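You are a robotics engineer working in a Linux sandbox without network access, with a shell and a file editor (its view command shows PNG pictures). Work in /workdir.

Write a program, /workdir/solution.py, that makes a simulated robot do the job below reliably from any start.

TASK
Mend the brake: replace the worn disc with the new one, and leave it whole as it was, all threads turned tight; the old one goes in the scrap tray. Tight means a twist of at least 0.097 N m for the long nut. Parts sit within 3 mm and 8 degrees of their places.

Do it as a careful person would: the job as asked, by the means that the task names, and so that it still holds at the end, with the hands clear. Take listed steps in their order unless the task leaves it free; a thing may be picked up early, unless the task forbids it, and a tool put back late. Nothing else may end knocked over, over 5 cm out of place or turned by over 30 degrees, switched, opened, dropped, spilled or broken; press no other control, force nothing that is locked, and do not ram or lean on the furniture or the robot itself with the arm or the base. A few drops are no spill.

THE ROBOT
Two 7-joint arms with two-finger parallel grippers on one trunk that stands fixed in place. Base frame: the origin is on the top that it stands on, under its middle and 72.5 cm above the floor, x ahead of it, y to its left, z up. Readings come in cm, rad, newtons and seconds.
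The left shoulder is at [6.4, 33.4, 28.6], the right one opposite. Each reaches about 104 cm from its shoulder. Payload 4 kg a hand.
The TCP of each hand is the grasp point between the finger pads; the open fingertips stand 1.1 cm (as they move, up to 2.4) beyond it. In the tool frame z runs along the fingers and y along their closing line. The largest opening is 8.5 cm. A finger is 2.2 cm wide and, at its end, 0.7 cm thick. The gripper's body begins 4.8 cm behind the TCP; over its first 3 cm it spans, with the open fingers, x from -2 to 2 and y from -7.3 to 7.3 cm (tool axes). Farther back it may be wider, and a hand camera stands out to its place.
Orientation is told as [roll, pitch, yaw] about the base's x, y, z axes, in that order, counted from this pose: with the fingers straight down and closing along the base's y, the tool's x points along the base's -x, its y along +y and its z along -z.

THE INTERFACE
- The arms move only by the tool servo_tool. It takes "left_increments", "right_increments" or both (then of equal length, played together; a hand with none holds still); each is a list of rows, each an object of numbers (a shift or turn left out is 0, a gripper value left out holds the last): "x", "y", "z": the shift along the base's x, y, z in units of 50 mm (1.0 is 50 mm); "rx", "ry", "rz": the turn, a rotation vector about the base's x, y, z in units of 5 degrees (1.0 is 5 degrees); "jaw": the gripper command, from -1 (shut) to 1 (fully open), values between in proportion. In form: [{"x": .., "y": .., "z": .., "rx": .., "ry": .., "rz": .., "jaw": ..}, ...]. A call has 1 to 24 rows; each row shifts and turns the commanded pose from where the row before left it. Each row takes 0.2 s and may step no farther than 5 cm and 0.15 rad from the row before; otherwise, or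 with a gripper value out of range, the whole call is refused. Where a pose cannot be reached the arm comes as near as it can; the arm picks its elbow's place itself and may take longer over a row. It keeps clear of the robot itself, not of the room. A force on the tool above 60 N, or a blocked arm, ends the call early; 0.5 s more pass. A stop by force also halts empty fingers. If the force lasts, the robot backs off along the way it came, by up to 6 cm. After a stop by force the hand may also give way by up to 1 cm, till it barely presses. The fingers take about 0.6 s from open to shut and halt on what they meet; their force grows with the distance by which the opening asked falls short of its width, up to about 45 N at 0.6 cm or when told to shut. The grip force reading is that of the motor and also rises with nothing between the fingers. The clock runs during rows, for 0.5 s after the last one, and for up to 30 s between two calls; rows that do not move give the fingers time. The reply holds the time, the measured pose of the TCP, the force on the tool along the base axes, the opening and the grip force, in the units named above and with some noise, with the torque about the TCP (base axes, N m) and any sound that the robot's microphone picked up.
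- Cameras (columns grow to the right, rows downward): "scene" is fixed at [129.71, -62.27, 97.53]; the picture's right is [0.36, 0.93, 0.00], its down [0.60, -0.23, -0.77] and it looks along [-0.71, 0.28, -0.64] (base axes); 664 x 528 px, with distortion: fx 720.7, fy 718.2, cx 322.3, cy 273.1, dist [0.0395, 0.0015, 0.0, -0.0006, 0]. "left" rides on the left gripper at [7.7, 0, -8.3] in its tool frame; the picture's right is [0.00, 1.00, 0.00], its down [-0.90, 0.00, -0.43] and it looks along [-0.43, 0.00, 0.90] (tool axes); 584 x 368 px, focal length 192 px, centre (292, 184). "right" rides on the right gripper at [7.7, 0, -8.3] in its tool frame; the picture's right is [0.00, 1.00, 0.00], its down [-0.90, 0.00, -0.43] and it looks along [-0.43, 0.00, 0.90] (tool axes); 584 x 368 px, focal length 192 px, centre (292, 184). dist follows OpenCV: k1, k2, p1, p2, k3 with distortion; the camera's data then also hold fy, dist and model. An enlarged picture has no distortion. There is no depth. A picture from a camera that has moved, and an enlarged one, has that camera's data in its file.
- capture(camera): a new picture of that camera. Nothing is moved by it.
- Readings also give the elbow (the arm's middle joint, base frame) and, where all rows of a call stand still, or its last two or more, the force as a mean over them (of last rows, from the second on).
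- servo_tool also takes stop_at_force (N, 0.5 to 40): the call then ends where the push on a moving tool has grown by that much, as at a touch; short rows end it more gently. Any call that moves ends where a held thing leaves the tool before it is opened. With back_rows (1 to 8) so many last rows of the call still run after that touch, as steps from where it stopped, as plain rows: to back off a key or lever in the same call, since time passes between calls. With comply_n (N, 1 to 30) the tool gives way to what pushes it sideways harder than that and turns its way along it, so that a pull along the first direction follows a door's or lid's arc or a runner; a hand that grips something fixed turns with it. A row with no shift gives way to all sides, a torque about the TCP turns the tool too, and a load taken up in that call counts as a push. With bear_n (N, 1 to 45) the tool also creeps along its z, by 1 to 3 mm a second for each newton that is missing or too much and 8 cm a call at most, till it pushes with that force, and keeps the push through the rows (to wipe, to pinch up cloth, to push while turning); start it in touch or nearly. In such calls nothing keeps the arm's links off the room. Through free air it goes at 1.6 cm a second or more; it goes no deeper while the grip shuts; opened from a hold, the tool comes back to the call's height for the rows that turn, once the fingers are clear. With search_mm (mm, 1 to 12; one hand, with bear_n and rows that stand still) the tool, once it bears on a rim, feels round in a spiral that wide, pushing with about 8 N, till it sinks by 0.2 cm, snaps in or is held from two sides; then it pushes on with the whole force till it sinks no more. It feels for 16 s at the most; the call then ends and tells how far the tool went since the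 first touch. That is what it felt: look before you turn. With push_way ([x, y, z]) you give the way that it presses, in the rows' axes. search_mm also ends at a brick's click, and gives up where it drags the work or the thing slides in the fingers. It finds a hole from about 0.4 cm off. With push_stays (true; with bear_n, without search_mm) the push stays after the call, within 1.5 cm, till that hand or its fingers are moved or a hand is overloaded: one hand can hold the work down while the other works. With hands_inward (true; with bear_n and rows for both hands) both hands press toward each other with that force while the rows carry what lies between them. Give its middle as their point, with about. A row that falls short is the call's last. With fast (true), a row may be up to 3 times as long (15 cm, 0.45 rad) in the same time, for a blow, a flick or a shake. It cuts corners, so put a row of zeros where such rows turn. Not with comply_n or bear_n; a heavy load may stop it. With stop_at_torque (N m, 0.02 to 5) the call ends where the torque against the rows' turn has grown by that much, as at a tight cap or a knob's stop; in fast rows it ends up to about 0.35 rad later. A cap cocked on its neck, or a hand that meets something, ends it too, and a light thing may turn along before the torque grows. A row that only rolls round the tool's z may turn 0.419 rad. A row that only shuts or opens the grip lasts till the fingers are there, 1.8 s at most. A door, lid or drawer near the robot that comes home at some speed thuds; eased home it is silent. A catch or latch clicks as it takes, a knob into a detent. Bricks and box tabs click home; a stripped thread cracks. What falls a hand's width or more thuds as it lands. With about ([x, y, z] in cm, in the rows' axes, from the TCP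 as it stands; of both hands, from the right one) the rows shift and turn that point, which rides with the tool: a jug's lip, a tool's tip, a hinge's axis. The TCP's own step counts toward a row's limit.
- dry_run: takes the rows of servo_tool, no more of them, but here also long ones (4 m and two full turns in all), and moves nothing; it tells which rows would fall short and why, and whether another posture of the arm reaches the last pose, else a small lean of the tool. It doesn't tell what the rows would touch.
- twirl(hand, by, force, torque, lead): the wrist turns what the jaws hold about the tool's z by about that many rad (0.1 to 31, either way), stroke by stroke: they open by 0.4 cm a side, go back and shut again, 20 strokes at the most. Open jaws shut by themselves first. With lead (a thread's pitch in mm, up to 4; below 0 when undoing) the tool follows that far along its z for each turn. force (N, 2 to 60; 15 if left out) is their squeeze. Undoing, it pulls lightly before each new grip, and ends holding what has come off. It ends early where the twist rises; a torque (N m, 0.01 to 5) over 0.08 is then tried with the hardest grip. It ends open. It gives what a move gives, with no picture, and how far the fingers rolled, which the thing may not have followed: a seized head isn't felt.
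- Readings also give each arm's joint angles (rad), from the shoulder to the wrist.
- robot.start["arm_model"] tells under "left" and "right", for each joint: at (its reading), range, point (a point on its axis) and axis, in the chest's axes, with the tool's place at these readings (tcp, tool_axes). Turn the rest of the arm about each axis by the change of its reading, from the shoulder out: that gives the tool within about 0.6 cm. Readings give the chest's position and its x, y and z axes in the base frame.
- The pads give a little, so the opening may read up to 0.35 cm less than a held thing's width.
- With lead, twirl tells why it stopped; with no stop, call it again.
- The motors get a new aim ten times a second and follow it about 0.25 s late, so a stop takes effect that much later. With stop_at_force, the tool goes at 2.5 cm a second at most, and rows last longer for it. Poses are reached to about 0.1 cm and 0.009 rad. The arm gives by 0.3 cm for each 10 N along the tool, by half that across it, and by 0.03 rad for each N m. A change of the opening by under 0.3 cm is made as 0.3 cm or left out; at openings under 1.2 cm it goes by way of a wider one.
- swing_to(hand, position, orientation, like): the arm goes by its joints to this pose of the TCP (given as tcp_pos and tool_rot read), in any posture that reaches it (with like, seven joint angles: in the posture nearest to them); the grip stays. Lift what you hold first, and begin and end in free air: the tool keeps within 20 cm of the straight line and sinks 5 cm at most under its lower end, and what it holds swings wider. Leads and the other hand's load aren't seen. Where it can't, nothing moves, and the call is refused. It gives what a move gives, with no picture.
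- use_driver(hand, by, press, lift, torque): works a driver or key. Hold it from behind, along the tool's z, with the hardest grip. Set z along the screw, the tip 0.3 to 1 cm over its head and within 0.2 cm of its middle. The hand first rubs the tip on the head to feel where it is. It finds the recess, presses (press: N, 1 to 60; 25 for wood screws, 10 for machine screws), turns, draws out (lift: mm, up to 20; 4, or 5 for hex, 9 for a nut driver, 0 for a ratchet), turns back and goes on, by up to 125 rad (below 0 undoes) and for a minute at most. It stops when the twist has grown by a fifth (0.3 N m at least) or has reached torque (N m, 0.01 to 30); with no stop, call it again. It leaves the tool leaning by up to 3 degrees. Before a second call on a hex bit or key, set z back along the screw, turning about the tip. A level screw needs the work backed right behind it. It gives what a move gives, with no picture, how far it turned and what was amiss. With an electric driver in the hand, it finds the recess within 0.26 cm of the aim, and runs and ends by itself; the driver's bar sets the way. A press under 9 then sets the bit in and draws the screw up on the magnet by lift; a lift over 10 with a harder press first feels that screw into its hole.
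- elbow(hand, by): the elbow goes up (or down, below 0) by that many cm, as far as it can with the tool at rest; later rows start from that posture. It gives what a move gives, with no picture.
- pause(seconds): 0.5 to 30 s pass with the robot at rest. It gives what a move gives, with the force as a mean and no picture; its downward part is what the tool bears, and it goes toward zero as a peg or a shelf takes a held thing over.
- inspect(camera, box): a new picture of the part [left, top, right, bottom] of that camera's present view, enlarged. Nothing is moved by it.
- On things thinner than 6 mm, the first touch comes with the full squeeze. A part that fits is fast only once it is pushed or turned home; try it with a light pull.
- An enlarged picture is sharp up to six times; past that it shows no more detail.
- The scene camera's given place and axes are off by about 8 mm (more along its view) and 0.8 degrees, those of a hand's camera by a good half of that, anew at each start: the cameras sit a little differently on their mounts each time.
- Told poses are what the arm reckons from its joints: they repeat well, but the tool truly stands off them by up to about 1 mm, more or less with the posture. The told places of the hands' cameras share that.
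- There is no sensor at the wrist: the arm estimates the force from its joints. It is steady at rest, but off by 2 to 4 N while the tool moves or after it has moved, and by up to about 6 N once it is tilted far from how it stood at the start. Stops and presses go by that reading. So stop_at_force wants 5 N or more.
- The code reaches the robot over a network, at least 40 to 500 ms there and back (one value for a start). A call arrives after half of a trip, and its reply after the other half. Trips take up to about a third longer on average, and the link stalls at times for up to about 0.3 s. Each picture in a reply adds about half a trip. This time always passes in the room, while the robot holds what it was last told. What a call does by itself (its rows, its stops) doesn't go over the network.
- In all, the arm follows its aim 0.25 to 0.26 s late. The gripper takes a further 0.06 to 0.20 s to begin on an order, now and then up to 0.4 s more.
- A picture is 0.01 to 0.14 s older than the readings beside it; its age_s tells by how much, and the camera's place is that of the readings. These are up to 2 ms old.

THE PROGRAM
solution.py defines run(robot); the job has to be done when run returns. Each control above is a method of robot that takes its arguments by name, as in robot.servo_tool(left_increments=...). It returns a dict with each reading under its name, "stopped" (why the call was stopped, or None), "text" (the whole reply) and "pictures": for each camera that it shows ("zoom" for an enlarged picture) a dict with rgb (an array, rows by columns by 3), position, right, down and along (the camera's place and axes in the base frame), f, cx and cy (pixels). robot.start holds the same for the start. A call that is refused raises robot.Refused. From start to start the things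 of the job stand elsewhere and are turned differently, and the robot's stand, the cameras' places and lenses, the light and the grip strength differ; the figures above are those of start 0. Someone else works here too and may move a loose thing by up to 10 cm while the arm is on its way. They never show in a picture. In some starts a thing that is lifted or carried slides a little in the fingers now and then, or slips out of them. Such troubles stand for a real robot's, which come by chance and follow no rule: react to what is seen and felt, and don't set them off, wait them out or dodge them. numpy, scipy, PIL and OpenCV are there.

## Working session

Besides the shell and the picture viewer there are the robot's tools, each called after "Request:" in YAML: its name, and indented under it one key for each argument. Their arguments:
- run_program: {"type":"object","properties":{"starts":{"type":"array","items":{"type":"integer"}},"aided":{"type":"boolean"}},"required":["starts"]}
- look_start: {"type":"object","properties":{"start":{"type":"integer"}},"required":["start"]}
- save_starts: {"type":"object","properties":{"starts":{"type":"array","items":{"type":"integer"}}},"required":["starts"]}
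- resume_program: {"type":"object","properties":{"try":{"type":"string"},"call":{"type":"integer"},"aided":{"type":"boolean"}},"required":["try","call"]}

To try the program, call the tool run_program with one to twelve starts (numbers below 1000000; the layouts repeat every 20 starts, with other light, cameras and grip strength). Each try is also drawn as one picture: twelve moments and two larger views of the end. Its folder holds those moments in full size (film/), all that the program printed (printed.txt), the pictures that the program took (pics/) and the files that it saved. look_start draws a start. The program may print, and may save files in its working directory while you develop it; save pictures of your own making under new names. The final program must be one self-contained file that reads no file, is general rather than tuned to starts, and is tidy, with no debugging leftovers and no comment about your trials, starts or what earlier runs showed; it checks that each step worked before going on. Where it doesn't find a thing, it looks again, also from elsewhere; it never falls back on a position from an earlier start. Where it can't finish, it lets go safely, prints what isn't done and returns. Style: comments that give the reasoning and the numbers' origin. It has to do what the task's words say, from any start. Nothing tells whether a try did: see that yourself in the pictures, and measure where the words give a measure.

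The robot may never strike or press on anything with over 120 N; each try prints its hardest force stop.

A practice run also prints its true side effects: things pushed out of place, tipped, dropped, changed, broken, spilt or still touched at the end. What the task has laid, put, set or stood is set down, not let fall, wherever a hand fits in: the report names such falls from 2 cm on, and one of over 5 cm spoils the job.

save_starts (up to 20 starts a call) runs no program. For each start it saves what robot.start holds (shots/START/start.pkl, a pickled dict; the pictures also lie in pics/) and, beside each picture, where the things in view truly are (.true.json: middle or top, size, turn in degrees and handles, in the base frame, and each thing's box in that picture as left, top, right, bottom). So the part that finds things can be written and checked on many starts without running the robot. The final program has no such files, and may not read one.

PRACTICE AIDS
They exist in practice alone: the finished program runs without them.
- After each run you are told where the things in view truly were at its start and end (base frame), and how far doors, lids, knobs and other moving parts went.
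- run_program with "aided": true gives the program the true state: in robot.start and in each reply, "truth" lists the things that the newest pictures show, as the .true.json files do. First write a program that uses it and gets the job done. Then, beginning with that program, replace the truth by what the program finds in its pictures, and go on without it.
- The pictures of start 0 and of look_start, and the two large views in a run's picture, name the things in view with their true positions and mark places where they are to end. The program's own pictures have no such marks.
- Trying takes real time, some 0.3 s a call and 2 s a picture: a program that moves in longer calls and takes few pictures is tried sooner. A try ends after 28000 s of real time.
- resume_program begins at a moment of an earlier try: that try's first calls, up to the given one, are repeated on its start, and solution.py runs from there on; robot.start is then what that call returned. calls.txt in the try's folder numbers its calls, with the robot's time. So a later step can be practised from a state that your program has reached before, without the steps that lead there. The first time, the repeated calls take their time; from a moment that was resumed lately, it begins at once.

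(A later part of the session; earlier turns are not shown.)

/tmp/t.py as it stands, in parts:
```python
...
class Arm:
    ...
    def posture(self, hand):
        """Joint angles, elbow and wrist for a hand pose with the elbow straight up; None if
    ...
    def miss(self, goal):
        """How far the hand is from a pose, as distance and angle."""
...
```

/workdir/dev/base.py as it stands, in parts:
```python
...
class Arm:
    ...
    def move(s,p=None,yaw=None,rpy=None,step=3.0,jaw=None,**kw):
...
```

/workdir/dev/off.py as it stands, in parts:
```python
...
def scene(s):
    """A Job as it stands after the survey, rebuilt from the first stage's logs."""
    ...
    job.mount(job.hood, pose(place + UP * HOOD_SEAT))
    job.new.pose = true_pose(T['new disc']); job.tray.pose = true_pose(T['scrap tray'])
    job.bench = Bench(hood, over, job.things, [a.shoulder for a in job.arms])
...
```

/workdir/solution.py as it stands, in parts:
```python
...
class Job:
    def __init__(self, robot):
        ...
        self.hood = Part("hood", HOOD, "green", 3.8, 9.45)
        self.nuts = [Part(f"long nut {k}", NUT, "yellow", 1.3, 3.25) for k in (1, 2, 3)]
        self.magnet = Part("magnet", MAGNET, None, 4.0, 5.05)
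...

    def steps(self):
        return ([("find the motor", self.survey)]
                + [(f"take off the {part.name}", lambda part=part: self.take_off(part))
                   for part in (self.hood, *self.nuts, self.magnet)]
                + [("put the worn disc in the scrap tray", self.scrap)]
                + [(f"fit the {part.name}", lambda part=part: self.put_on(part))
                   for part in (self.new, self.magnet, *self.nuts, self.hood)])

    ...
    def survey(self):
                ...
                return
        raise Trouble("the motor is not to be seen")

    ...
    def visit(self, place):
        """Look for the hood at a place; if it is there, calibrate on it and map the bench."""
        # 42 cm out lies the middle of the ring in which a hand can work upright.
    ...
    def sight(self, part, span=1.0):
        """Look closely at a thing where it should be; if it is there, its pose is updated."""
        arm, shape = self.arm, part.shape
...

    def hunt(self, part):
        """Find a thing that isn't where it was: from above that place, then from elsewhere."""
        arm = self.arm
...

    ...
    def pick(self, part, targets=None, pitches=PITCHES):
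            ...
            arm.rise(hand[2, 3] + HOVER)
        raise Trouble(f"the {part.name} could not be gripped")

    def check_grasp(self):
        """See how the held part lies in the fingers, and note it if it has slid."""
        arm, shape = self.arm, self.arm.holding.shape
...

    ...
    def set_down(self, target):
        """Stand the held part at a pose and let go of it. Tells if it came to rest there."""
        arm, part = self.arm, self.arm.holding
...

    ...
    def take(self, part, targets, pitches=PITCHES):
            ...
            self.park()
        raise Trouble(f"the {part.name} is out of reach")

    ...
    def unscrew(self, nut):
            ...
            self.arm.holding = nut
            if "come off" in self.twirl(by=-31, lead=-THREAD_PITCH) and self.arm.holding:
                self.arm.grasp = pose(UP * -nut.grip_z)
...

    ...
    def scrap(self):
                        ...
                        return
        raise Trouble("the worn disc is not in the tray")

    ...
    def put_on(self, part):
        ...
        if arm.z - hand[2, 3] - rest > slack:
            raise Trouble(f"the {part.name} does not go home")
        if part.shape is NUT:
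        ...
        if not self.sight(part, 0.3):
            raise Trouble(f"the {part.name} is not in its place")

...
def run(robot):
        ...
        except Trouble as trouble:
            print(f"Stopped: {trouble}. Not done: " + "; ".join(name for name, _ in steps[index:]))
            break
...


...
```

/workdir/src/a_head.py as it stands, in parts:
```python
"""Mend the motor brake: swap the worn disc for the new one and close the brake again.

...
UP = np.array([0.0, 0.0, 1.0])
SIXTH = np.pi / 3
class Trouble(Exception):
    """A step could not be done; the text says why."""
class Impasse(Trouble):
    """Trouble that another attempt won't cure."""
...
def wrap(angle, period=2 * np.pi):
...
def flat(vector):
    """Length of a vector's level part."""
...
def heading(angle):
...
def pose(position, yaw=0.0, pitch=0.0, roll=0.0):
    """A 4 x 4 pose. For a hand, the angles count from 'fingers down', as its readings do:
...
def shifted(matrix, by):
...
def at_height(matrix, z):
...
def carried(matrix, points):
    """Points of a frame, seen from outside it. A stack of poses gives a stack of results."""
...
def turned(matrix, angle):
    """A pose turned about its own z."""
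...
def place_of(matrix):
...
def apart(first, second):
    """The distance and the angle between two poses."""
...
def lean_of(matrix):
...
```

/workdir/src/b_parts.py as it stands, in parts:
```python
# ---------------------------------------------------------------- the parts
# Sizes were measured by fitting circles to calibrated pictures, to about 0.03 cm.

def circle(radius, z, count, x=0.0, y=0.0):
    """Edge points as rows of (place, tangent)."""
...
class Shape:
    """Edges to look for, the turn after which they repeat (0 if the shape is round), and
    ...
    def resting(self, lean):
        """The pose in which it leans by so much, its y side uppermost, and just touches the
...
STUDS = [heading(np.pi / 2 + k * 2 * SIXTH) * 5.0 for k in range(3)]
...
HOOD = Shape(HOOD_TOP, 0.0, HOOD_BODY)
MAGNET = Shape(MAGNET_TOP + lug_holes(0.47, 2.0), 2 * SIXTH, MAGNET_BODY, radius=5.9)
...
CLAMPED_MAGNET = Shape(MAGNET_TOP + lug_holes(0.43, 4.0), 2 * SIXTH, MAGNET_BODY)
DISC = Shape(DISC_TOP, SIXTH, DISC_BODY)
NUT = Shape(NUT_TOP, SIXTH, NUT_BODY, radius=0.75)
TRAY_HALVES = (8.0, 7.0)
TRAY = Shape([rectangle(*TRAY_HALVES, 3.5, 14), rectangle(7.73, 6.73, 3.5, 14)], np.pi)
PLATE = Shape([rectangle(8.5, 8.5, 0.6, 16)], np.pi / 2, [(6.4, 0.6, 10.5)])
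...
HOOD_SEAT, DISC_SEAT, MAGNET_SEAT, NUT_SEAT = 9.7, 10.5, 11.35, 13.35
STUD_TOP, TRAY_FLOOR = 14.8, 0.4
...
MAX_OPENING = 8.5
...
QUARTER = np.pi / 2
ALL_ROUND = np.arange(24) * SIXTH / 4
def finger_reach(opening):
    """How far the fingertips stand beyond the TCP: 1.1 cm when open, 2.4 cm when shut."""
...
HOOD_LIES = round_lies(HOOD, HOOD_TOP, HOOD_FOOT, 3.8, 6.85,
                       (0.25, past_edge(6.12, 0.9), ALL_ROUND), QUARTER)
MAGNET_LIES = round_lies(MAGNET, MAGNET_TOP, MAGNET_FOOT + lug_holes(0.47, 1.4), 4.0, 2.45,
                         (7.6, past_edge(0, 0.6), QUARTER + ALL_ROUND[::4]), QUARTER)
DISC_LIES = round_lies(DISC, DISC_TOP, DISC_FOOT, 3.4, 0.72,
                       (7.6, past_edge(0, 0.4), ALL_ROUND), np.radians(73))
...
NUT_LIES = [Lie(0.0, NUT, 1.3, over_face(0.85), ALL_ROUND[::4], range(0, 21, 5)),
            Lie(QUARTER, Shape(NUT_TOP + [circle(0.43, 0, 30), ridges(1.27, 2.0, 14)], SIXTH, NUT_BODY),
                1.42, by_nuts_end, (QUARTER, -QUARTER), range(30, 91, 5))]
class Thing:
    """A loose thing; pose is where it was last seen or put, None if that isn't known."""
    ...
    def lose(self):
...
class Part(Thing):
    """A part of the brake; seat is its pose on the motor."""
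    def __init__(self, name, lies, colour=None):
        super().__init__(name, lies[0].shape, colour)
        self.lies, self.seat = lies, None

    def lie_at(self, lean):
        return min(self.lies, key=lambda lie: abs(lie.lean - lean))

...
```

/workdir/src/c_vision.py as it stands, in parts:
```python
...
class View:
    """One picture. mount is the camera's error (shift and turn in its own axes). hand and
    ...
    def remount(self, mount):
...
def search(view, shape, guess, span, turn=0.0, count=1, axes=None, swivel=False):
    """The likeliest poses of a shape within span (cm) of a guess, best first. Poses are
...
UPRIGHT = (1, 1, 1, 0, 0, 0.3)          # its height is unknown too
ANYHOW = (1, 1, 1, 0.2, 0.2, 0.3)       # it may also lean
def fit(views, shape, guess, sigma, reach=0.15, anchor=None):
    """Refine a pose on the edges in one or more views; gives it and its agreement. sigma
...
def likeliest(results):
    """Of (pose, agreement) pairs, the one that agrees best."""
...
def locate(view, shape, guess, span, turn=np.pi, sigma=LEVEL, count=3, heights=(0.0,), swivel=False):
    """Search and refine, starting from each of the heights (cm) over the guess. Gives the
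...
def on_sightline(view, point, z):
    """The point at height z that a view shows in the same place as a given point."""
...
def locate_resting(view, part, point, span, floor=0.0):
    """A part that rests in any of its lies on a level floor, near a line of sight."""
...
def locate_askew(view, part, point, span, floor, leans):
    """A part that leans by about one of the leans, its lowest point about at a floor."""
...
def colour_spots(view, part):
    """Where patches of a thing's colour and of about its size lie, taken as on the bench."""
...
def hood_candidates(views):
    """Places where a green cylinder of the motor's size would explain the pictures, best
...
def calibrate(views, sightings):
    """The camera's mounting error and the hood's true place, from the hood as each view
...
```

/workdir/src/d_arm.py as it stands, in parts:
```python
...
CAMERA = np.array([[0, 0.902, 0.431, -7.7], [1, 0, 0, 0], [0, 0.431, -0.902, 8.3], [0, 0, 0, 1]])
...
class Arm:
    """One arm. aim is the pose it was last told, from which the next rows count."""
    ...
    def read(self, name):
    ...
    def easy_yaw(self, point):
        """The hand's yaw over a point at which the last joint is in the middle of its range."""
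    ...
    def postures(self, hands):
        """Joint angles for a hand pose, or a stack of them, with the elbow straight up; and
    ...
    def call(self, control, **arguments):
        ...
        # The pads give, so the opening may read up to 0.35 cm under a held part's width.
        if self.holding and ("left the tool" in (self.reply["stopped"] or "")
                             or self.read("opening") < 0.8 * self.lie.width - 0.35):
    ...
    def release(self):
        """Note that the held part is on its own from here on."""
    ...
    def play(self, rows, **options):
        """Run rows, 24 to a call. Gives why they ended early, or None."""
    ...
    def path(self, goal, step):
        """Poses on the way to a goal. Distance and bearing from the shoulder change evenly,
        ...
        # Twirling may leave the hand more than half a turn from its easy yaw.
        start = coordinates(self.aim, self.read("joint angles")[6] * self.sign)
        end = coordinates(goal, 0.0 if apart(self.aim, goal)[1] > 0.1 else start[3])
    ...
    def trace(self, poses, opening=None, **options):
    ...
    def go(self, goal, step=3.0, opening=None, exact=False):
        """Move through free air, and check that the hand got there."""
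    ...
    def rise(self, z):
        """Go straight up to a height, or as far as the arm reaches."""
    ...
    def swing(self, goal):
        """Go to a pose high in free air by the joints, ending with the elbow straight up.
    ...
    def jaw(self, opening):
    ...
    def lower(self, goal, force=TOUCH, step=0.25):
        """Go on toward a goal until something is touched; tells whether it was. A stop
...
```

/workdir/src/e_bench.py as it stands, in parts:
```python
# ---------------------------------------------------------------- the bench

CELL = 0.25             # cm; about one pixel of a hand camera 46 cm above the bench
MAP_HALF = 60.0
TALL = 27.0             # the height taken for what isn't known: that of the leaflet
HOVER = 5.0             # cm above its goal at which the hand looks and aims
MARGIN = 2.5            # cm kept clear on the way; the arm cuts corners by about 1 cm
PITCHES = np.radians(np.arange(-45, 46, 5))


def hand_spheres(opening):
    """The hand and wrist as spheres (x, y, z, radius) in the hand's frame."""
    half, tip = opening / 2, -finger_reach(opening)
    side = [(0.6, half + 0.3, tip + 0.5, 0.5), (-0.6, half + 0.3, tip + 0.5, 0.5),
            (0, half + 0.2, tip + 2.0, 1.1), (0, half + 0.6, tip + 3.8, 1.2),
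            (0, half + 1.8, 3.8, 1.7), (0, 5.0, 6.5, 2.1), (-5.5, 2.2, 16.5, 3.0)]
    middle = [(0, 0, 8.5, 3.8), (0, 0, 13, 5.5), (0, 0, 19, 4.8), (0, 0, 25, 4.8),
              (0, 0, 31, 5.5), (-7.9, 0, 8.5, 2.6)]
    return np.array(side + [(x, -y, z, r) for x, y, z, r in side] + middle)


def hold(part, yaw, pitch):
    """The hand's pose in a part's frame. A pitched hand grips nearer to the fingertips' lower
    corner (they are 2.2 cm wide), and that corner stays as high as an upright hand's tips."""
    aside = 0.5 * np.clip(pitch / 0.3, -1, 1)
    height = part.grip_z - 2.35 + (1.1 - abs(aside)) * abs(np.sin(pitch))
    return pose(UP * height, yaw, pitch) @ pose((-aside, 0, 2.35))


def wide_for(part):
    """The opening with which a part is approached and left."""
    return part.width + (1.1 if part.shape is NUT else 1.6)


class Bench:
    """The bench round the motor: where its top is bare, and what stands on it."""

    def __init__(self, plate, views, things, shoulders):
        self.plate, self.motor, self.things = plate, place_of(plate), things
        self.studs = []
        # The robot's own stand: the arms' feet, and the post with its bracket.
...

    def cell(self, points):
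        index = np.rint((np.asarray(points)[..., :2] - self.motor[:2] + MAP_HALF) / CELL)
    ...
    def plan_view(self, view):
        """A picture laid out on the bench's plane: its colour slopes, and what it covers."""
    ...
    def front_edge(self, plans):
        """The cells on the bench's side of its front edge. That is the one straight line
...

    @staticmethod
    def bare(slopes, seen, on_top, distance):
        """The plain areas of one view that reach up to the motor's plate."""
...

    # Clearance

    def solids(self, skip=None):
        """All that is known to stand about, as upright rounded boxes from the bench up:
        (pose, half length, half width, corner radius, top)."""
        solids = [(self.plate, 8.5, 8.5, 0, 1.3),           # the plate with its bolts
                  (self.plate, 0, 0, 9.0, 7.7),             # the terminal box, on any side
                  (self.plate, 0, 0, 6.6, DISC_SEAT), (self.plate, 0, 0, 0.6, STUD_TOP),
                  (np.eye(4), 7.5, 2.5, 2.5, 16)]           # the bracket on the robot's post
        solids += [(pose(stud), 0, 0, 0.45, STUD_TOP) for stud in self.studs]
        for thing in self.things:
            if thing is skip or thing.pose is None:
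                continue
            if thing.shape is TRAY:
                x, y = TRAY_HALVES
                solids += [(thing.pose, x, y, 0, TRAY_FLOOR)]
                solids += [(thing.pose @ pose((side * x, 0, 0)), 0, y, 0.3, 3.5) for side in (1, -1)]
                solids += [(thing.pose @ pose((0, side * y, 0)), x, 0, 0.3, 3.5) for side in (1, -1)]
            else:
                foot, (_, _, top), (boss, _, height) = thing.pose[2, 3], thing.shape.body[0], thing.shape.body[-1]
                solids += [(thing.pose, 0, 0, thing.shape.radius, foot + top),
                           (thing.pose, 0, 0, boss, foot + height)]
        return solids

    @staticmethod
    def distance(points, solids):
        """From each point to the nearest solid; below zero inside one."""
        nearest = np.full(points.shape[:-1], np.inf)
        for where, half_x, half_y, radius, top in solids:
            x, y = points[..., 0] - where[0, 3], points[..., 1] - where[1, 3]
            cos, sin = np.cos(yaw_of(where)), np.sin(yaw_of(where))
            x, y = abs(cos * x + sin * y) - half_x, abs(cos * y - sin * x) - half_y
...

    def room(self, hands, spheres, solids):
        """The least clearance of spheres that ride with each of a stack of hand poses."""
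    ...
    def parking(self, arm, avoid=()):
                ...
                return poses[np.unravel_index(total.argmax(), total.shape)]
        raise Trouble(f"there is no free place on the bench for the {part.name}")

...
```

```bash
cd /workdir && python3 - <<'E'
old = open('src/e_bench.py').read()
map_part = old[old.index("    def cell(self, points):"):old.index("    # Clearance")]
distance = old[old.index("    @staticmethod\n    def distance"):old.index("    def room(")]
new = '''# ---------------------------------------------------------------- the bench

CELL = 0.25             # cm; about one pixel of a hand camera 46 cm above the bench
MAP_HALF = 60.0
TALL = 27.0             # the height taken for what isn't known: that of the leaflet
HOVER = 5.0             # cm short of its goal at which the hand looks and aims
MARGIN = 2.5            # cm kept clear on the way; the arm cuts corners by about 1 cm
STEEP = 1.1             # rad; a hand that leans more has its wrist too near the bench


def hand_spheres(opening):
    """The hand and wrist as spheres (x, y, z, radius) in the hand's frame."""
    half, tip = opening / 2, -finger_reach(opening)
    side = [(0.6, half + 0.3, tip + 0.5, 0.5), (-0.6, half + 0.3, tip + 0.5, 0.5),
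            (0, half + 0.2, tip + 2.0, 1.1), (0, half + 0.6, tip + 3.8, 1.2),
            (0, half + 1.8, 3.8, 1.7), (0, 5.0, 6.5, 2.1), (-5.5, 2.2, 16.5, 3.0)]
    middle = [(0, 0, 8.5, 3.8), (0, 0, 13, 5.5), (0, 0, 19, 4.8), (0, 0, 25, 4.8),
              (0, 0, 31, 5.5), (-7.9, 0, 8.5, 2.6)]
    return np.array(side + [(x, -y, z, r) for x, y, z, r in side] + middle)


def squaring(hold):
    """The turn about a part's own axis after which the fingers close along its x and the
    hand is on its y side. However the part then leans (see Shape.resting), they close level."""
    angle = np.arctan2(hold[1, 1], hold[0, 1])
    return pose((0, 0, 0), np.pi * (heading(angle + QUARTER) @ hold[:3, 2] < -1e-6) - angle)


def squared(holds):
    """The distinct holds that remain after squaring, and which of them each hold becomes."""
    holds = np.array([squaring(hold) @ hold for hold in holds])
    _, first, which = np.unique(holds.round(4) + 0.0, axis=0, return_index=True, return_inverse=True)
    return holds[first], which.ravel()


class Goals:
    """Poses to which a part may be brought, their merits, and how far the hand may lean
    there. With free, the part may also be turned about its own axis."""

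    def __init__(self, poses, merits=0.0, free=False, lean=STEEP):
        self.poses = np.reshape(poses, (-1, 4, 4))
        self.merits = np.ravel(merits) + np.zeros(len(self.poses))
        self.free, self.lean = free, lean


class Bench:
    """The bench round the motor: where its top is bare, and what stands on it."""

    def __init__(self, plate, views, things, shoulders):
        self.plate, self.motor, self.things = plate, place_of(plate), things
        self.studs = []
        self.refused = []               # hand poses that the arm has failed to reach
        # The robot's own stand: the arms' feet, and the post with its bracket.
        self.stand = [(pose(shoulder * [1, 1, 0]), 0, 0, 8.0, 60) for shoulder in shoulders]
        self.stand += [(np.eye(4), 0, 0, 2.5, 100)]
        xs, ys = np.meshgrid(*[np.arange(-MAP_HALF, MAP_HALF, CELL)] * 2, indexing="ij")
        self.points = self.motor + np.dstack([xs, ys, 0 * xs])
        plans = [self.plan_view(view) for view in views]
        on_top = self.front_edge(plans)
        distance = np.hypot(xs, ys)
        bare = np.any([self.bare(*plan, on_top, distance) for plan in plans], axis=0)
        # Known things are kept as solids, and may move. In a picture they reach out beyond
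        # their feet by up to 0.7 times their height.
        bare |= distance < PLATE.radius + 2
        for thing in things:
            if thing.pose is not None and not thing.mounted:
                bare |= (np.linalg.norm(self.points - place_of(thing.pose), axis=2)
                         < thing.shape.radius + 0.7 * thing.shape.height + 1.5)
        # Specks under 2 cm wide are stains and shadows' edges. Gaps under 5 cm between the
        # rest are plain parts of one thing, such as the paper between the leaflet's pictures.
        unknown = ndimage.distance_transform_edt(on_top & ~bare) * CELL > 1.0
        unknown = ndimage.distance_transform_edt(~unknown) * CELL < 1.0 + 2.5
        unknown = ndimage.distance_transform_edt(unknown) * CELL > 2.5
        unknown[[0, -1]] = unknown[:, [0, -1]] = True
        self.to_unknown = ndimage.distance_transform_edt(~(unknown & on_top)) * CELL
        self.to_edge = (ndimage.distance_transform_edt(on_top) * CELL if not on_top.all()
                        else self.to_unknown)

''' + map_part + '''    # Clearance

    def solids(self, skip=None):
        """All that is known to stand about, as upright rounded boxes from the bench up:
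        (pose, half length, half width, corner radius, top)."""
        solids = [(self.plate, 8.5, 8.5, 0, 0.6),
                  (self.plate, 0, 0, 9.0, 7.7),             # the terminal box, on any side
                  (self.plate, 0, 0, 6.6, DISC_SEAT), (self.plate, 0, 0, 0.6, STUD_TOP),
                  (np.eye(4), 7.5, 2.5, 2.5, 16)]           # the bracket on the robot's post
        solids += [(self.plate @ pose((x, y, 0)), 0, 0, 0.7, 1.3)       # the plate's bolts
                   for x in (-7, 7) for y in (-7, 7)]
        solids += [(pose(stud), 0, 0, 0.45, STUD_TOP) for stud in self.studs]
        for thing in self.things:
            if thing is skip or thing.pose is None:
                continue
            if thing.shape is TRAY:
                x, y = TRAY_HALVES
                solids += [(thing.pose, x, y, 0, TRAY_FLOOR)]
                solids += [(thing.pose @ pose((side * x, 0, 0)), 0, y, 0.3, 3.5) for side in (1, -1)]
                solids += [(thing.pose @ pose((0, side * y, 0)), x, 0, 0.3, 3.5) for side in (1, -1)]
                continue
            axis = thing.pose[:3, 2]
            sin, cos = flat(axis), abs(axis[2])
            for index, (radius, bottom, top) in enumerate(thing.shape.body):
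                radius = radius if index else thing.shape.radius        # the lugs count too
                middle, half = carried(thing.pose, UP * (bottom + top) / 2), (top - bottom) / 2
                solids += [(pose(middle, np.arctan2(axis[1], axis[0])), half * sin,
                            radius * (1 - cos), radius * cos, middle[2] + half * cos + radius * sin)]
        return solids

''' + distance + '''    def gap(self, points, solids):
        """The level distance from points to the nearest solid, however low that is."""
        return self.distance(points - UP * 100, solids)

    def room(self, hands, spheres, solids, floor=0.0):
        """The least clearance of spheres that ride with each of a stack of hand poses."""
        points = carried(hands, spheres[:, :3])
        # The unknown is taken as upright walls, which errs by 2 cm or more on the safe side.
        unknown = np.maximum(self.to_unknown[self.cell(points)] + 2, points[..., 2] - TALL)
        nearest = np.min([self.distance(points, solids), unknown, points[..., 2] - floor], axis=0)
        return (nearest - spheres[:, 3]).min(-1)

    def ease(self, arm, hands, part, lie, most_lean=STEEP):
        """How well each of a stack of hand poses suits for taking or leaving a part: clear of
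        all else, nearly upright, with the wrist near mid range. Minus infinity where it won't do."""
        joints, usable = arm.postures(hands)
        usable &= arm.postures(hands @ pose(UP * HOVER))[1] & (lean_of(hands) < most_lean)
        usable &= abs(hands[..., 2, 1]) < 0.6
        for refused in self.refused:
            usable &= ((np.linalg.norm(place_of(hands - refused)[..., :2], axis=-1) > 4)
                       | (np.linalg.norm((hands - refused)[..., :3, :3], axis=(-2, -1)) > 0.7))
        hands, joints, spheres = hands[usable], joints[usable], hand_spheres(lie.wide)
        solids = self.solids(skip=part) + self.stand
        # The fingers pass close to things by design; the rest of the hand wants more room.
        fingers = spheres[:, 2] < 3
        finger_room, body_room = (self.room(hands, spheres[some], solids) for some in (fingers, ~fingers))
        lean, bend = lean_of(hands), joints[:, 3]
        score = np.full(usable.shape, -np.inf)
        score[usable] = np.where(
            (finger_room > -0.5) & (body_room > -0.5),
            2 * np.minimum(finger_room, 0.5) + np.minimum(body_room, 3.0)
            - 2.5 * lean - 2 * lean ** 2 - 10 * abs(hands[:, 2, 1])
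            - 0.15 * joints[:, 6] ** 2 - 0.5 * joints[:, 4] ** 2
            - 3 * np.maximum(bend - 2.2, 0) - 2 * np.maximum(0.7 - bend, 0), -np.inf)
        return score

    # Plans

    def worth(self, arm, part, lie, holds, goals):
        """The merit of each goal (rows) for a part in each of some holds (columns)."""
        holds, which = squared(holds) if goals.free else (holds, np.arange(len(holds)))
        ease = self.ease(arm, goals.poses[:, None] @ holds, part, lie, goals.lean)
        return (ease + goals.merits[:, None])[:, which]

    def best_hold(self, arm, part, goals):
        """The best hold on a part as it lies that also serves at a goal; None if there is none."""
        holds = part.lie.holds
        score = self.ease(arm, part.pose @ holds, part, part.lie)
        holds, score = holds[np.isfinite(score)], score[np.isfinite(score)]
        if not len(holds) or not len(goals.poses):
            return None
        score += self.worth(arm, part, part.lie, holds, goals).max(0)
        return holds[score.argmax()] if np.isfinite(score.max()) else None

    def best_goal(self, arm, goals):
        """The pose to which the held part is best brought; None if no goal can be reached."""
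        hold = np.linalg.inv(arm.grasp)
        score = self.worth(arm, arm.holding, arm.lie, hold[None], goals)[:, 0]
        if not np.isfinite(score).any():
            return None
        return goals.poses[score.argmax()] @ (squaring(hold) if goals.free else np.eye(4))

    def sites(self, arm, spots, part, radius):
        """How well spots on the bench suit a part: with room round it, away from the edge and
        the robot's stand, and in the ring (29 to 67 cm out) that an upright hand reaches."""
        reach = np.linalg.norm((spots - arm.shoulder)[:, :2], axis=1)
        gap = np.minimum(self.gap(spots, self.solids(skip=part) + self.stand),
                         self.to_unknown[self.cell(spots)] - 2) - radius
        brink = self.to_edge[self.cell(spots)] - radius
        # Gaps count up to what the open hand needs.
        score = (np.minimum(gap, 3.0) + 0.15 * np.minimum(gap, 5.0) + 0.5 * np.minimum(brink, 6.0)
                 - 0.08 * np.linalg.norm(spots - self.motor, axis=1)
                 - 0.3 * np.maximum(abs(reach - 48) - 19, 0)
                 - 0.3 * np.maximum(13 - self.gap(spots, self.stand), 0))
        # A wide part stands safely with a quarter of its radius over the edge.
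        return np.where((gap > 0.7) & (brink > -0.25 * radius) & (abs(reach - 50) < 30), score, -np.inf)

    def places(self, arm, part, lean, avoid=()):
        """Goals on the bare bench for a part at a lean, from which it can be taken again."""
        spots = self.points[::4, ::4].reshape(-1, 3)
        spots = spots[np.linalg.norm(spots - self.motor, axis=1) < 48]
        radius = part.shape.radius if lean == 0 else np.hypot(part.shape.radius, part.shape.height / 2)
        score = self.sites(arm, spots, part, radius)
        for spot in avoid:
            score[np.linalg.norm((spots - spot)[:, :2], axis=1) < 2 * radius + 1] = -np.inf
        # The magnet comes off last and needs much room: leave it a good place.
        magnet, = (thing for thing in self.things if thing.shape is MAGNET)
        if part is not magnet and (magnet.mounted or magnet.seat is None):
            later = self.sites(arm, spots, part, MAGNET.radius)
            top = np.argsort(-later)[:400]
            left = np.linalg.norm(spots[:, None] - spots[top], axis=2) > radius + MAGNET.radius + 1.5
            score += np.maximum(np.where(left, later[top], -np.inf).max(1), -20)
        chosen, merits = [], []
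        while len(chosen) < 14 and np.isfinite(score.max()):
            chosen.append(spots[score.argmax()])
            merits.append(score.max())
            score[np.linalg.norm(spots - chosen[-1], axis=1) < 3.5] = -np.inf
        rest, lie = part.shape.resting(lean), part.lie_at(lean if lean >= QUARTER else 0.0)
        poses = np.reshape([pose(spot, yaw) @ rest for spot in chosen for yaw in ALL_ROUND[::2]],
                           (-1, 12, 4, 4))
        if lie.lean:
            again = self.ease(arm, poses[:, :, None] @ squared(lie.holds)[0], part, lie).max(2)
        else:       # upright, it can be taken from any side
            holds = np.reshape([pose(spot) for spot in chosen], (-1, 1, 4, 4)) @ lie.holds
            again = self.ease(arm, holds, part, lie, part.seat_lean).max(1)[:, None] + np.zeros(12)
        return Goals(poses, np.array(merits)[:, None] + again, free=True)

    def route(self, arm, goal, step):
        """Poses that lead to a goal as low as is safe, so that what slips falls least."""
        poses = np.array([arm.aim] + arm.path(goal, step))
        spheres = hand_spheres(arm.read("opening"))
        if arm.holding:
            shape = arm.holding.shape
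            ends = [circle(share * shape.radius, z, count)[:, :3] for z in (0, shape.height)
                    for share, count in ((1, 16), (0.6, 8), (0, 1))]
            hull = carried(arm.grasp, np.vstack(ends))
            spheres = np.vstack([spheres, np.c_[hull, np.zeros(len(hull))]])
        lifts = np.arange(0, 36, 0.5)
        lifted = np.stack([shifted(poses, UP * lift) for lift in lifts], axis=1)
        # The raised floor leaves room for a nut or disc that has been moved into the way.
        blocked = self.room(lifted, spheres, self.solids(skip=arm.holding), floor=1.5) < MARGIN
        heights = poses[:, 2, 3] + (blocked * (lifts + 0.5)).max(1)
        # Keep each height for the neighbouring poses too, and climb one step a row at most.
        index = np.arange(len(poses))
        heights = (heights - step * np.maximum(abs(index[:, None] - index) - 1, 0)).max(1)

        def upright(hand, start, end):
            count = int(np.ceil(abs(end - start) / step))
            return [at_height(hand, z) for z in np.linspace(start, end, count + 1)[1:]]

        return (upright(arm.aim, arm.aim[2, 3], heights[0])
                + [at_height(hand, z) for hand, z in zip(poses[1:], heights[1:])]
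                + upright(goal, heights[-1], goal[2, 3]))


'''
open('src/e_bench.py','w').write(new)
b = open('src/b_parts.py').read()
b = b.replace('''        self.lies, self.seat = lies, None
''','''        self.lies, self.seat = lies, None
        # How far the hand may lean at the seat (rad). A nut is turned about the hand's axis.
        self.seat_lean = 0.06 if self.shape is NUT else 0.6
''')
open('src/b_parts.py','w').write(b)
E
cat > src/f_job.py <<'E'
# ---------------------------------------------------------------- finding things

HIGH = 38.0             # TCP height for overviews and swings: 10 cm over the leaflet
# Agreements: true sightings mostly reach 0.7 to 1, chance ones stay under 0.5.
SEEN, SURE = 0.55, 0.7


class Finder:
    """Knows the things of the job, and finds them with the working arm's camera."""

    def __init__(self, robot):
        self.robot = robot
        self.arms = [Arm(robot, side) for side in ("left", "right")]
        self.arm = self.bench = None
        self.hood = Part("hood", HOOD_LIES, "green")
        self.nuts = [Part(f"long nut {k}", NUT_LIES, "yellow") for k in (1, 2, 3)]
        self.magnet = Part("magnet", MAGNET_LIES)
        self.worn = Part("worn disc", DISC_LIES)
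        self.new = Part("new disc", DISC_LIES, "yellow")
        self.tray = Thing("scrap tray", TRAY, "red")
        self.parts = [self.hood, *self.nuts, self.magnet, self.worn, self.new]
        self.things = self.parts + [self.tray]

    def travel(self, goal, opening=None):
        """Bring the hand to a pose by a way that clears all that is known."""
        arm = self.arm
        for attempt in range(2):
            why = arm.trace(self.bench.route(arm, goal, 2.5), opening)
            if not why and apart(goal, arm.pose)[0] < 1.0:
                return arm.go(goal) if apart(goal, arm.pose)[0] > 0.2 else None
            arm.aim = arm.pose
        self.bench.refused.append(goal)
        raise Trouble(f"the hand can't get there: {why}")

    def look(self, thing, point=None, half=None):
        """A view of a thing, with everything that may hide it as screens."""
        arm = self.arm
        view = arm.look(point, half)
        view.screens = [(PLATE, self.bench.plate)] + [
            (other.shape, arm.pose @ arm.grasp if other is arm.holding else other.pose)
            for other in self.parts if other is not thing and other.pose is not None]
        return view

    # The motor

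    def survey(self):
        """Find the motor in the first pictures, or else in new ones from other bearings."""
        pictures = self.robot.start["pictures"].values()
        for bearing in (-0.5, 0.5, 0.0, None):
            for place in hood_candidates([View(picture) for picture in pictures])[:3]:
                with suppress(Trouble):
                    if self.visit(place):
                        return
            if bearing is None:
                raise Impasse("the motor is not to be seen")
            for arm in self.arms:
                arm.stand_by(bearing)
            pictures = [self.robot.capture(camera=name)["pictures"][name]
                        for name in ("scene", "left", "right")]

    def visit(self, place):
        """Look for the hood at a place; if it is there, calibrate on it and map the bench."""
        # 42 cm out lies the middle of the ring in which a hand can work upright.
        arm, spare = sorted(self.arms, key=lambda arm: abs(flat(place - arm.shoulder) - 42))
        self.arm, yaw = arm, arm.easy_yaw(place)
        # The spare arm keeps its bearing, where the air is known to be free, or turns to
        # nearly straight ahead if that is farther from the motor.
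        spare.stand_by(max(spare.bearing(place_of(spare.pose)), -0.175 * np.sign(spare.shoulder[1]),
                           key=lambda bearing: abs(wrap(bearing - spare.bearing(place)))))
        arm.rise(HIGH)
        if not arm.swing(pose(place + UP * HIGH, yaw)):
            arm.go(pose(place + UP * HIGH, yaw))
        views, sightings, overviews = [], [], []

        def sight_hood(half, span):
            # Uncalibrated, the hood may seem a centimetre too high or too low.
            view = arm.look(place + UP * 15, half)
            where, score = locate(view, HOOD, pose(place + UP * HOOD_SEAT), span,
                                  sigma=UPRIGHT, count=1, heights=np.arange(-1.6, 1.7, 0.4))
            if score > SEEN:
                views.append(view)
                sightings.append(where)
            return score > SEEN

        if not sight_hood(14, 6):
            return False
        place = place_of(sightings[0]) * [1, 1, 0]
        arm.go(pose(place + UP * HIGH, yaw - 1.3))
        overviews.append(arm.look())
        for turn, z, back in ((-1.3, 25, 0), (0, 28, 6), (1.3, 24, 0)):
            arm.go(pose(place + UP * z + heading(yaw + turn) * back, yaw + turn))
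            sight_hood(9, 2.5)
        arm.rise(HIGH)
        overviews.append(arm.look())
        mount, hood, score = calibrate(views, sightings)
        if len(views) < 3 or score < SEEN:
            return False
        arm.mount = mount
        for view in views + overviews:
            view.remount(mount)
        self.hood.mount(hood)
        plate, _ = locate(views[0], PLATE, at_height(hood, 0), 0.3)
        for thing in (self.new, self.tray):
            thing.pose = spot(thing, overviews)
        self.bench = Bench(plate, overviews, self.things, [arm.shoulder for arm in self.arms])
        return True

    def uncover(self, part, shape, z):
        """Find the part that has come to light on the motor's axis; gives the view of it."""
        arm, axis = self.arm, self.bench.motor
        for turn in (0.0, 1.0, -1.0):
            self.travel(pose(axis + UP * 21.5, arm.easy_yaw(axis) + turn), MAX_OPENING)
            view = arm.look(axis + UP * (z + 2), 6)
            where, score = locate(view, shape, pose(axis + UP * z), 0.3)
            if score > SEEN:
                part.mount(where)
                return view
        raise Trouble(f"the {part.name} is not to be seen on the motor")

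    def find_clamp(self):
        view = self.uncover(self.magnet, CLAMPED_MAGNET, MAGNET_SEAT)
        self.bench.studs = list(carried(self.magnet.pose, STUDS))
        for nut, stud in zip(self.nuts, self.bench.studs):
            nut.mount(locate(view, NUT, at_height(pose(stud), NUT_SEAT), 0.15)[0])

    # Loose things

    def sight(self, thing, span=1.0):
        """Look closely at a thing where it should be; if it is there, its pose is updated."""
        shape, lying = thing.outline, abs(thing.pose[2, 2]) < 0.5
        view = self.look(thing, shape.middle(thing.pose), shape.radius + span + 0.8)
        where, score = locate(view, shape, thing.pose, span, 0.0 if lying else np.pi)
        if score < SURE and shape.radius > 1 and not thing.mounted:
            # It may lean on something; a freer fit has to agree clearly better to count.
            leaning, better = fit([view], shape, where, ANYHOW, 0.3)
            if better > score + 0.15:
                where, score = leaning, better
        if score > SEEN:
            thing.pose = where
        return score > SEEN

    def viewpoints(self, point):
        """Free hand poses that look down on a point, then on the bench round the motor."""
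        arm, bench = self.arm, self.bench
        ring = [bench.motor + heading(arm.bearing(bench.motor) + k * QUARTER) * 20 for k in (1, -1, 0, 2)]
        for place, turn in ([(point, turn) for turn in (0.0, 1.3, -1.3)]
                            + [(place, turn) for turn in (1.3, -1.3) for place in ring]):
            reach = np.clip(flat(place - arm.shoulder), 30, 58)
            place = arm.shoulder * [1, 1, 0] + heading(arm.bearing(place)) * reach
            hands = np.array([pose(place + UP * z, arm.easy_yaw(place) + turn) for z in (28, HIGH)])
            free = bench.room(hands, hand_spheres(MAX_OPENING), bench.solids() + bench.stand) > MARGIN
            if free.any():
                yield hands[free.argmax()]

    def hunt(self, thing):
        """Find a thing that isn't where it was: from above that place, then from elsewhere."""
        if thing.pose is not None:
            thing.lose()
        last = self.bench.motor if thing.lost_at is None else thing.lost_at
        for hand in self.viewpoints(last):
            self.travel(hand, None if self.arm.holding else MAX_OPENING)
            view = self.look(thing)
            if thing is self.tray:
                thing.pose = spot(thing, [view])
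            else:
                for point in self.clues(thing, view, last):
                    if self.identify(thing, point):
                        break
            if thing.pose is not None:
                return
        raise Impasse(f"the {thing.name} is not to be seen")

    def clues(self, part, view, last):
        """Points at which a wide view may show a part, the nearest to its last place first."""
        points = colour_spots(view, part) if part.colour else []
        if part.shape.radius > 1:
            for lie in (part.lies[0], part.lies[-1]):
                rest = shifted(part.shape.resting(lie.lean), last * [1, 1, 0])
                points += map(part.shape.middle, search(view, lie.shape, rest, 24, np.pi, count=2))
            points.append(self.bench.motor + UP * 14)
        kept = []
        for point in points:
            if all(flat(point - other) > 0.5 * part.shape.radius for other in kept):
                kept.append(point)
        return sorted(kept, key=lambda point: flat(point - last))[:7]

    def identify(self, part, point):
        """Look for a part along the line of sight to a point. Tells if it is there."""
        bench, shape = self.bench, part.shape
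        span = 1.5 + 0.4 * shape.radius
        view = self.look(part, point, shape.radius + span + 1)
        # On the motor it may lie on the terminal box, the end shield or the magnet.
        floors = [0.0] + [z for z in (7.7, DISC_SEAT, MAGNET_SEAT + 2.45)
                          if flat(on_sightline(view, point, z + shape.height / 2) - bench.motor) < 9]
        where, score = likeliest(locate_resting(view, part, point, span, z) for z in floors)
        if score < SURE:
            where, score = likeliest([(where, score)]
                                     + [locate_askew(view, part, point, span, z) for z in floors])
        middle = shape.middle(where)
        if score < SEEN or any(
                other is not part and other.pose is not None
                and np.linalg.norm(middle - other.shape.middle(other.pose)) < min(shape.height, 1.2)
                for other in self.parts):
            return False
        part.pose = where
        if not part.on_bench or bench.gap(middle, bench.solids(skip=part)) < shape.radius + 1:
            self.take_bearings(part, view)
        if part.pose is not None and part.seat is not None:
            part.mounted = (flat(place_of(part.pose - part.seat)) < 0.4 and lean_of(part.pose) < 0.1
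                            and part.pose[2, 3] < STUD_TOP)
        return part.pose is not None

    def take_bearings(self, part, first):
        """Fix a part's height and lean with a second view, since one tells them poorly.
        If no second view shows it, it is given up as a mistake."""
        shape, seen, back = part.outline, part.pose, self.arm.aim
        part.pose = None
        for hand in islice(self.viewpoints(shape.middle(seen)), 3):
            if np.linalg.norm(place_of(hand @ CAMERA) - first.eye) < 7:
                continue
            self.travel(hand)
            views = [first, self.look(part, shape.middle(seen), shape.radius + 3)]
            again, _ = locate(views[1], shape, seen, 2.0, 0.0, count=2)
            middle = triangulate(views, [shape.middle(seen), shape.middle(again)])
            where, score = fit(views, shape, shifted(seen, middle - shape.middle(seen)), ANYHOW)
            if score > SEEN:
                part.pose = where
                return
        self.travel(back)


# ---------------------------------------------------------------- handling them

# Spreads in the hand's frame: between flat pads a part can slide and pitch, and roll a little.
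IN_HAND = (0.5, 0.03, 0.5, 0.005, 0.2, 0.02)
SLID = (0.5, 0.1, 0.5, 0.1, 0.2, 0.02)
SAGGED = (0, 0, 0.5, 0, 0, 0)
CARRY = 4.2             # cm over its goal at which a part is checked before it is set down


class Handler(Finder):
    """Takes parts and sets them down."""

    def pick(self, part, goals):
        """Grip a part so that it can be brought to one of the goals, which a function gives
        for the part as it lies. Tells whether there is such a hold."""
        arm = self.arm
        for attempt in range(6):
            if part.pose is None:
                self.hunt(part)
            hold = self.bench.best_hold(arm, part, goals(part))
            if hold is None:
                return False
            lie, planned = part.lie, part.pose @ hold
            self.travel(planned @ pose(UP * HOVER), lie.wide)
            if not self.sight(part, 0.3 if part.mounted else 1.2):
                self.hunt(part)
                continue
            hand = part.pose @ hold
            distance, angle = apart(planned, hand)
            if distance > 0.6 or angle > 0.2:
                continue
            arm.go(hand @ pose(UP * 3.0), exact=True)
            arm.lower(hand, step=0.5)
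            if apart(hand, arm.pose)[0] < 0.25 and abs(arm.jaw(0) - lie.width) < 0.25:
                arm.holding, arm.lie, arm.grasp = part, lie, np.linalg.inv(arm.pose) @ part.pose
                arm.grasp[1, 3] = np.linalg.inv(hold)[1, 3]         # the fingers centre it
                return True
            self.back_off(lie)
            if attempt % 2:
                self.bench.refused.append(hand)
        raise Trouble(f"the {part.name} could not be gripped")

    def check_grasp(self):
        """See how the held part lies in the fingers, and note it if it has slid."""
        arm, shape = self.arm, self.arm.lie.shape
        expected, pads = arm.pose @ arm.grasp, arm.pose @ pose(UP * -1.7)
        view = arm.look(carried(expected, shape.points.mean(0)), shape.radius + 1)
        where, score = fit([view], shape, expected, IN_HAND, anchor=pads)
        if score < SURE:
            pitched = [pads @ pose((0, 0, 0), 0, pitch) @ np.linalg.inv(pads) @ expected
                       for pitch in np.radians(np.arange(-30, 31, 6))]
            where, score = likeliest([(where, score)] + [
                fit([view], shape, start, SLID, min(0.3, 0.2 * shape.radius), anchor=pads)
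                for guess in pitched for start in search(view, shape, guess, 1.2, axes=pads[:3, [0, 2]].T)])
        if score < SEEN:
            return
        # One view tells a small shift along the line of sight poorly. So the plainest
        # account that fits is taken: no slide at all, a slide straight down, or any slide.
        sagged, _ = fit([view], shape, shifted(expected, UP * (where - expected)[2, 3]), SAGGED)
        distance, angle = apart(sagged, where)
        if distance > 0.3 or angle > (0.09 if shape.radius < 1 else 0.06):
            arm.grasp = np.linalg.inv(arm.pose) @ where
        elif apart(expected, sagged)[0] > 0.15:
            arm.grasp = np.linalg.inv(arm.pose) @ sagged

    def lift(self):
        """Draw the held part straight up: off the motor's studs, or just clear of the bench."""
        arm, part = self.arm, self.arm.holding
        z = (arm.pose @ arm.grasp)[2, 3]
        arm.go(shifted(arm.aim, UP * (max(STUD_TOP + 1.2 - z, 1.0) if z > 9 else 1.5)), step=0.6)
        part.mounted = False
        self.check_grasp()

    def back_off(self, lie):
        arm = self.arm
        arm.jaw(lie.wide)
        arm.aim = arm.pose
        arm.go(arm.aim @ pose(UP * HOVER), step=1.5)

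    def bring(self, target, above):
        """Carry the held part to a height over a pose, and see how it lies in the fingers."""
        self.travel(shifted(target, UP * above) @ np.linalg.inv(self.arm.grasp))
        self.check_grasp()

    def set_down(self, target):
        """Stand the held part at a pose and let go of it. Tells if it came to rest there."""
        arm = self.arm
        self.bring(target, CARRY)
        hand = target @ np.linalg.inv(arm.grasp)
        arm.go(shifted(hand, UP * (CARRY - 0.5)))
        if arm.lower(shifted(hand, UP * -0.9), step=0.3) and abs(arm.z - hand[2, 3]) < 0.55:
            arm.release().pose = target
            self.back_off(arm.lie)
            return True
        arm.go(shifted(hand, UP * CARRY), step=1.0)
        return False

    def park(self):
        """Set the held part down on the bare bench: nearer to upright if the hold allows."""
        arm, part, tried = self.arm, self.arm.holding, []
        for attempt in range(4):
            targets = (self.bench.best_goal(arm, self.bench.places(arm, part, lean, tried))
                       for lean in (arm.lie.onward, arm.lie.lean))
            target = next((target for target in targets if target is not None), None)
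            if target is None:
                break
            if self.set_down(target):
                return self.sight(part) or self.hunt(part)
            tried.append(place_of(target))
        raise Impasse(f"there is no free place on the bench for the {part.name}")

    def shift(self, part):
        """Move a part to a good place on the bench, righting it by one step if that can be done."""
        arm, bench = self.arm, self.bench
        if not (self.pick(part, lambda part: bench.places(arm, part, part.lie.onward))
                or self.pick(part, lambda part: bench.places(arm, part, part.lie.lean))):
            raise Impasse(f"the {part.name} lies where the hand can't take it")
        self.lift()
        self.park()

    def take(self, part, goals):
        """Pick up a part with a hold that serves at a goal; if there is none as it lies,
        right it and move it to an easier place first."""
        for attempt in range(5):
            if self.pick(part, goals):
                return self.lift()
            self.shift(part)
        raise Impasse(f"the {part.name} can't be brought to its place")

    def withdraw(self):
        """Bring the hand high over the motor, and the arm back into its easy posture."""
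        arm, motor = self.arm, self.bench.motor
        goal = pose(motor + UP * HIGH, arm.easy_yaw(motor))
        try:
            self.travel(goal)
        except Trouble:
            arm.rise(HIGH)
        if arm.z > TALL + 5 and abs(arm.postures(goal)[0] - arm.read("joint angles")).max() > 1.0:
            arm.swing(goal)

    def free_hand(self):
        """Let go of a part that is in its place; lay down any other."""
        part = self.arm.holding
        if part and part.mounted:
            self.arm.release()
            self.back_off(part.lie)
        elif part:
            self.lift()
            self.park()


# ---------------------------------------------------------------- the job

THREAD_PITCH = 1.25     # mm
THREAD_TURN = 37.5      # rad from where a nut's thread takes to where it is tight
TORQUE = 0.2            # N m; twice the 0.097 asked for


class Job(Handler):
    def steps(self):
        """Each step goes by the present state of things, so it can be begun again."""
        return ([("find the motor", self.survey)]
                + [(f"take off the {part.name}", partial(self.take_off, part))
                   for part in (self.hood, *self.nuts, self.magnet)]
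                + [("put the worn disc in the scrap tray", self.scrap)]
                + [(f"fit the {part.name}", partial(self.put_on, part))
                   for part in (self.new, self.magnet, *self.nuts, self.hood)])

    def persist(self, step, attempts=6):
        """Do a step; after any trouble, put things in order and begin it again."""
        for attempt in range(1, attempts + 1):
            try:
                if attempt > 1:
                    self.recover()
                return step()
            except Trouble as trouble:
                if isinstance(trouble, Impasse) or attempt == attempts:
                    raise
                print(f"Trying again: {trouble}.")

    def recover(self):
        """Empty the hand, find what is lost, and clear away what lies on other things."""
        if self.bench is None:
            return
        self.free_hand()
        self.withdraw()
        for part in self.parts:
            if part.pose is None and part.lost_at is not None:
                self.hunt(part)
            if not (part.pose is None or part.mounted or part.on_bench
                    or part is self.worn and self.scrapped()):
                self.shift(part)

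    # Taking apart

    def take_off(self, part):
        if part.seat is None:
            self.find_clamp()
        if not part.mounted:
            return
        arm = self.arm

        def goals(part):
            if part.shape is NUT:       # it is turned where it is
                return Goals(part.pose, lean=part.seat_lean)
            return self.bench.places(arm, part, 0.0)

        if not self.pick(part, goals):
            raise Impasse(f"the {part.name} is out of reach")
        self.feel_seat(part)
        if part.shape is NUT:
            self.unscrew(part)
        self.lift()
        self.park()

    def feel_seat(self, part):
        """The closing fingers draw the hand over the part, which shows its seat as the arm
        reckons it. A part that has been put back badly shows nothing."""
        where = self.arm.pose @ self.arm.grasp
        if part.mounted and part.lost_at is None and abs((where - part.seat)[2, 3]) < 0.05:
            part.seat = where

    def twirl(self, nut, **arguments):
        """One call's worth of strokes. Gives why it stopped and how far the fingers rolled."""
        arm = self.arm
        arm.holding = None              # the fingers open between strokes
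        reply = arm.call("twirl", hand=arm.side, **arguments)
        arm.aim = arm.pose
        nut.pose = arm.pose @ arm.grasp
        if abs(arm.read("opening") - arm.lie.width) < 0.3:
            arm.holding = nut
        rolled = re.search(r"fingers rolled: *(-?[\d.]+)", reply["text"])
        return reply["stopped"] or "", abs(float(rolled.group(1))) if rolled else 0.0

    def unscrew(self, nut):
        # The thread is six turns long, and a call makes two or three.
        for attempt in range(6):
            why, _ = self.twirl(nut, by=-31, lead=-THREAD_PITCH)
            if "come off" in why and self.arm.holding:
                return
            if "come off" in why or "left the tool" in why:
                break
        self.back_off(self.arm.lie)
        self.arm.holding = None
        nut.lose()
        raise Trouble(f"the {nut.name} did not come off into the fingers")

    def scrapped(self):
        """Whether the worn disc lies flat on the tray's floor."""
        if self.worn.pose is None or self.tray.pose is None:
            return False
        x, y, z = carried(np.linalg.inv(self.tray.pose), DISC.middle(self.worn.pose))
        return abs(x) < TRAY_HALVES[0] - 3 and abs(y) < TRAY_HALVES[1] - 3 and z < 2.3

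    def tray_places(self, disc):
        """Goals on the tray's floor, 1.2 cm or more from its walls. Either side may be up."""
        rest = DISC.resting(np.pi if disc.lie.lean == np.pi else 0.0)
        spots = [(0, 0), (2.2, 0), (-2.2, 0), (0, 1.2), (0, -1.2)]
        return Goals([self.tray.pose @ pose((*spot, TRAY_FLOOR), yaw) @ rest
                      for spot in spots for yaw in ALL_ROUND],
                     np.repeat([-0.1 * flat(spot) for spot in spots], len(ALL_ROUND)), free=True)

    def scrap(self):
        arm, worn, tray = self.arm, self.worn, self.tray
        if worn.seat is None:
            self.uncover(worn, DISC, DISC_SEAT)
        if tray.pose is None:
            self.hunt(tray)
        if not self.scrapped():
            self.take(worn, self.tray_places, self.feel_seat)
        while arm.holding:
            target, before = self.bench.best_goal(arm, self.tray_places(worn)), tray.pose
            if target is None:
                raise Trouble("the tray is out of reach with this hold")
            self.bring(target, 8.0)
            if not self.sight(tray, 2.0):
                self.hunt(tray)
            if apart(before, tray.pose)[0] < 1.0:
                if not self.set_down(tray.pose @ np.linalg.inv(before) @ target):
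                    raise Trouble("the worn disc doesn't reach the tray's floor")
                if not self.sight(worn):
                    self.hunt(worn)
        if not self.scrapped():
            raise Trouble("the worn disc is not in the tray")
        self.new.seat = worn.seat

    # Putting together

    def put_on(self, part):
        arm = self.arm
        self.take_off(part)             # an earlier attempt may have left it on badly
        # Hexagons go on any of six ways; hood and magnet go back just as they were.
        ways = 6 if part.shape.period == SIXTH else 1
        seats = Goals([turned(part.seat, k * SIXTH) for k in range(ways)], lean=part.seat_lean)
        self.take(part, lambda part: Goals([]) if part.lie.lean else seats)
        for above in (STUD_TOP + 2.6, None):
            target = self.bench.best_goal(arm, seats)
            if target is None:
                raise Trouble(f"the {part.name} has slid too far in the fingers")
            if above:
                self.bring(target, above - target[2, 3])
        self.seat(part, target)
        part.mounted = True
        if part.shape is NUT:
            self.tighten(part)
        arm.holding, part.pose = None, target
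        self.back_off(arm.lie)
        if not self.sight(part, 0.3):
            part.lose()
            raise Trouble(f"the {part.name} is not in its place")

    def seat(self, part, target):
        """Lower the held part into its place; a nut as far as its thread lets it."""
        arm = self.arm
        # A nut's thread takes 0.75 cm up, and it stands 1.45 cm up on the stud's tip. The
        # other parts stand 2 cm or more too high if they miss.
        rest, slack = (0.75, 0.35) if part.shape is NUT else (0.0, 0.4)
        hand = shifted(target, UP * rest) @ np.linalg.inv(arm.grasp)

        def home():
            return arm.z - hand[2, 3] < slack

        def press(rows, **options):
            arm.play(rows, push_way=[0, 0, -1], **options)
            arm.aim = arm.pose

        arm.go(at_height(target, STUD_TOP + 0.8) @ np.linalg.inv(arm.grasp), exact=True)
        arm.lower(shifted(hand, UP * -0.5), step=0.3)
        if not home():
            press([{}, {}], bear_n=10, search_mm=4)
        if not home() and part is not self.hood:
            # A hexagon or three holes may also miss by their turn: rock it by 8 degrees.
            press([{"rz": 0.4}] * 4 + [{"rz": -0.4}] * 8 + [{"rz": 0.4}] * 4, bear_n=8)
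        if part is self.hood:
            # Its snap fit takes up to 30 N, and is heard.
            for attempt in range(3):
                press([{}] * 12, bear_n=35)
                if "snap" in arm.reply["text"]:
                    break
            else:
                raise Trouble("the hood does not snap on")
        if not home():
            raise Trouble(f"the {part.name} does not go home")

    def tighten(self, nut):
        """Turn a nut down until the twist reaches TORQUE. An early stop means a cocked nut."""
        total = 0.0
        while total < 1.6 * THREAD_TURN:
            why, rolled = self.twirl(nut, by=31, lead=THREAD_PITCH, torque=TORQUE)
            total += max(rolled, 1.0)
            if "torque asked" in why and total > 0.8 * THREAD_TURN:
                return
            if why:
                break
        self.arm.holding = None
        self.back_off(self.arm.lie)
        nut.lose()
        raise Trouble(f"the {nut.name} does not turn tight")


def run(robot):
    job = Job(robot)
    steps = job.steps()
    for index, (_, step) in enumerate(steps):
        try:
            job.persist(step)
        except Trouble as trouble:
            print(f"Stopped: {trouble}. Not done: " + "; ".join(name for name, _ in steps[index:]))
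            break
    job.finish()
E
```

```text
(no output)
```

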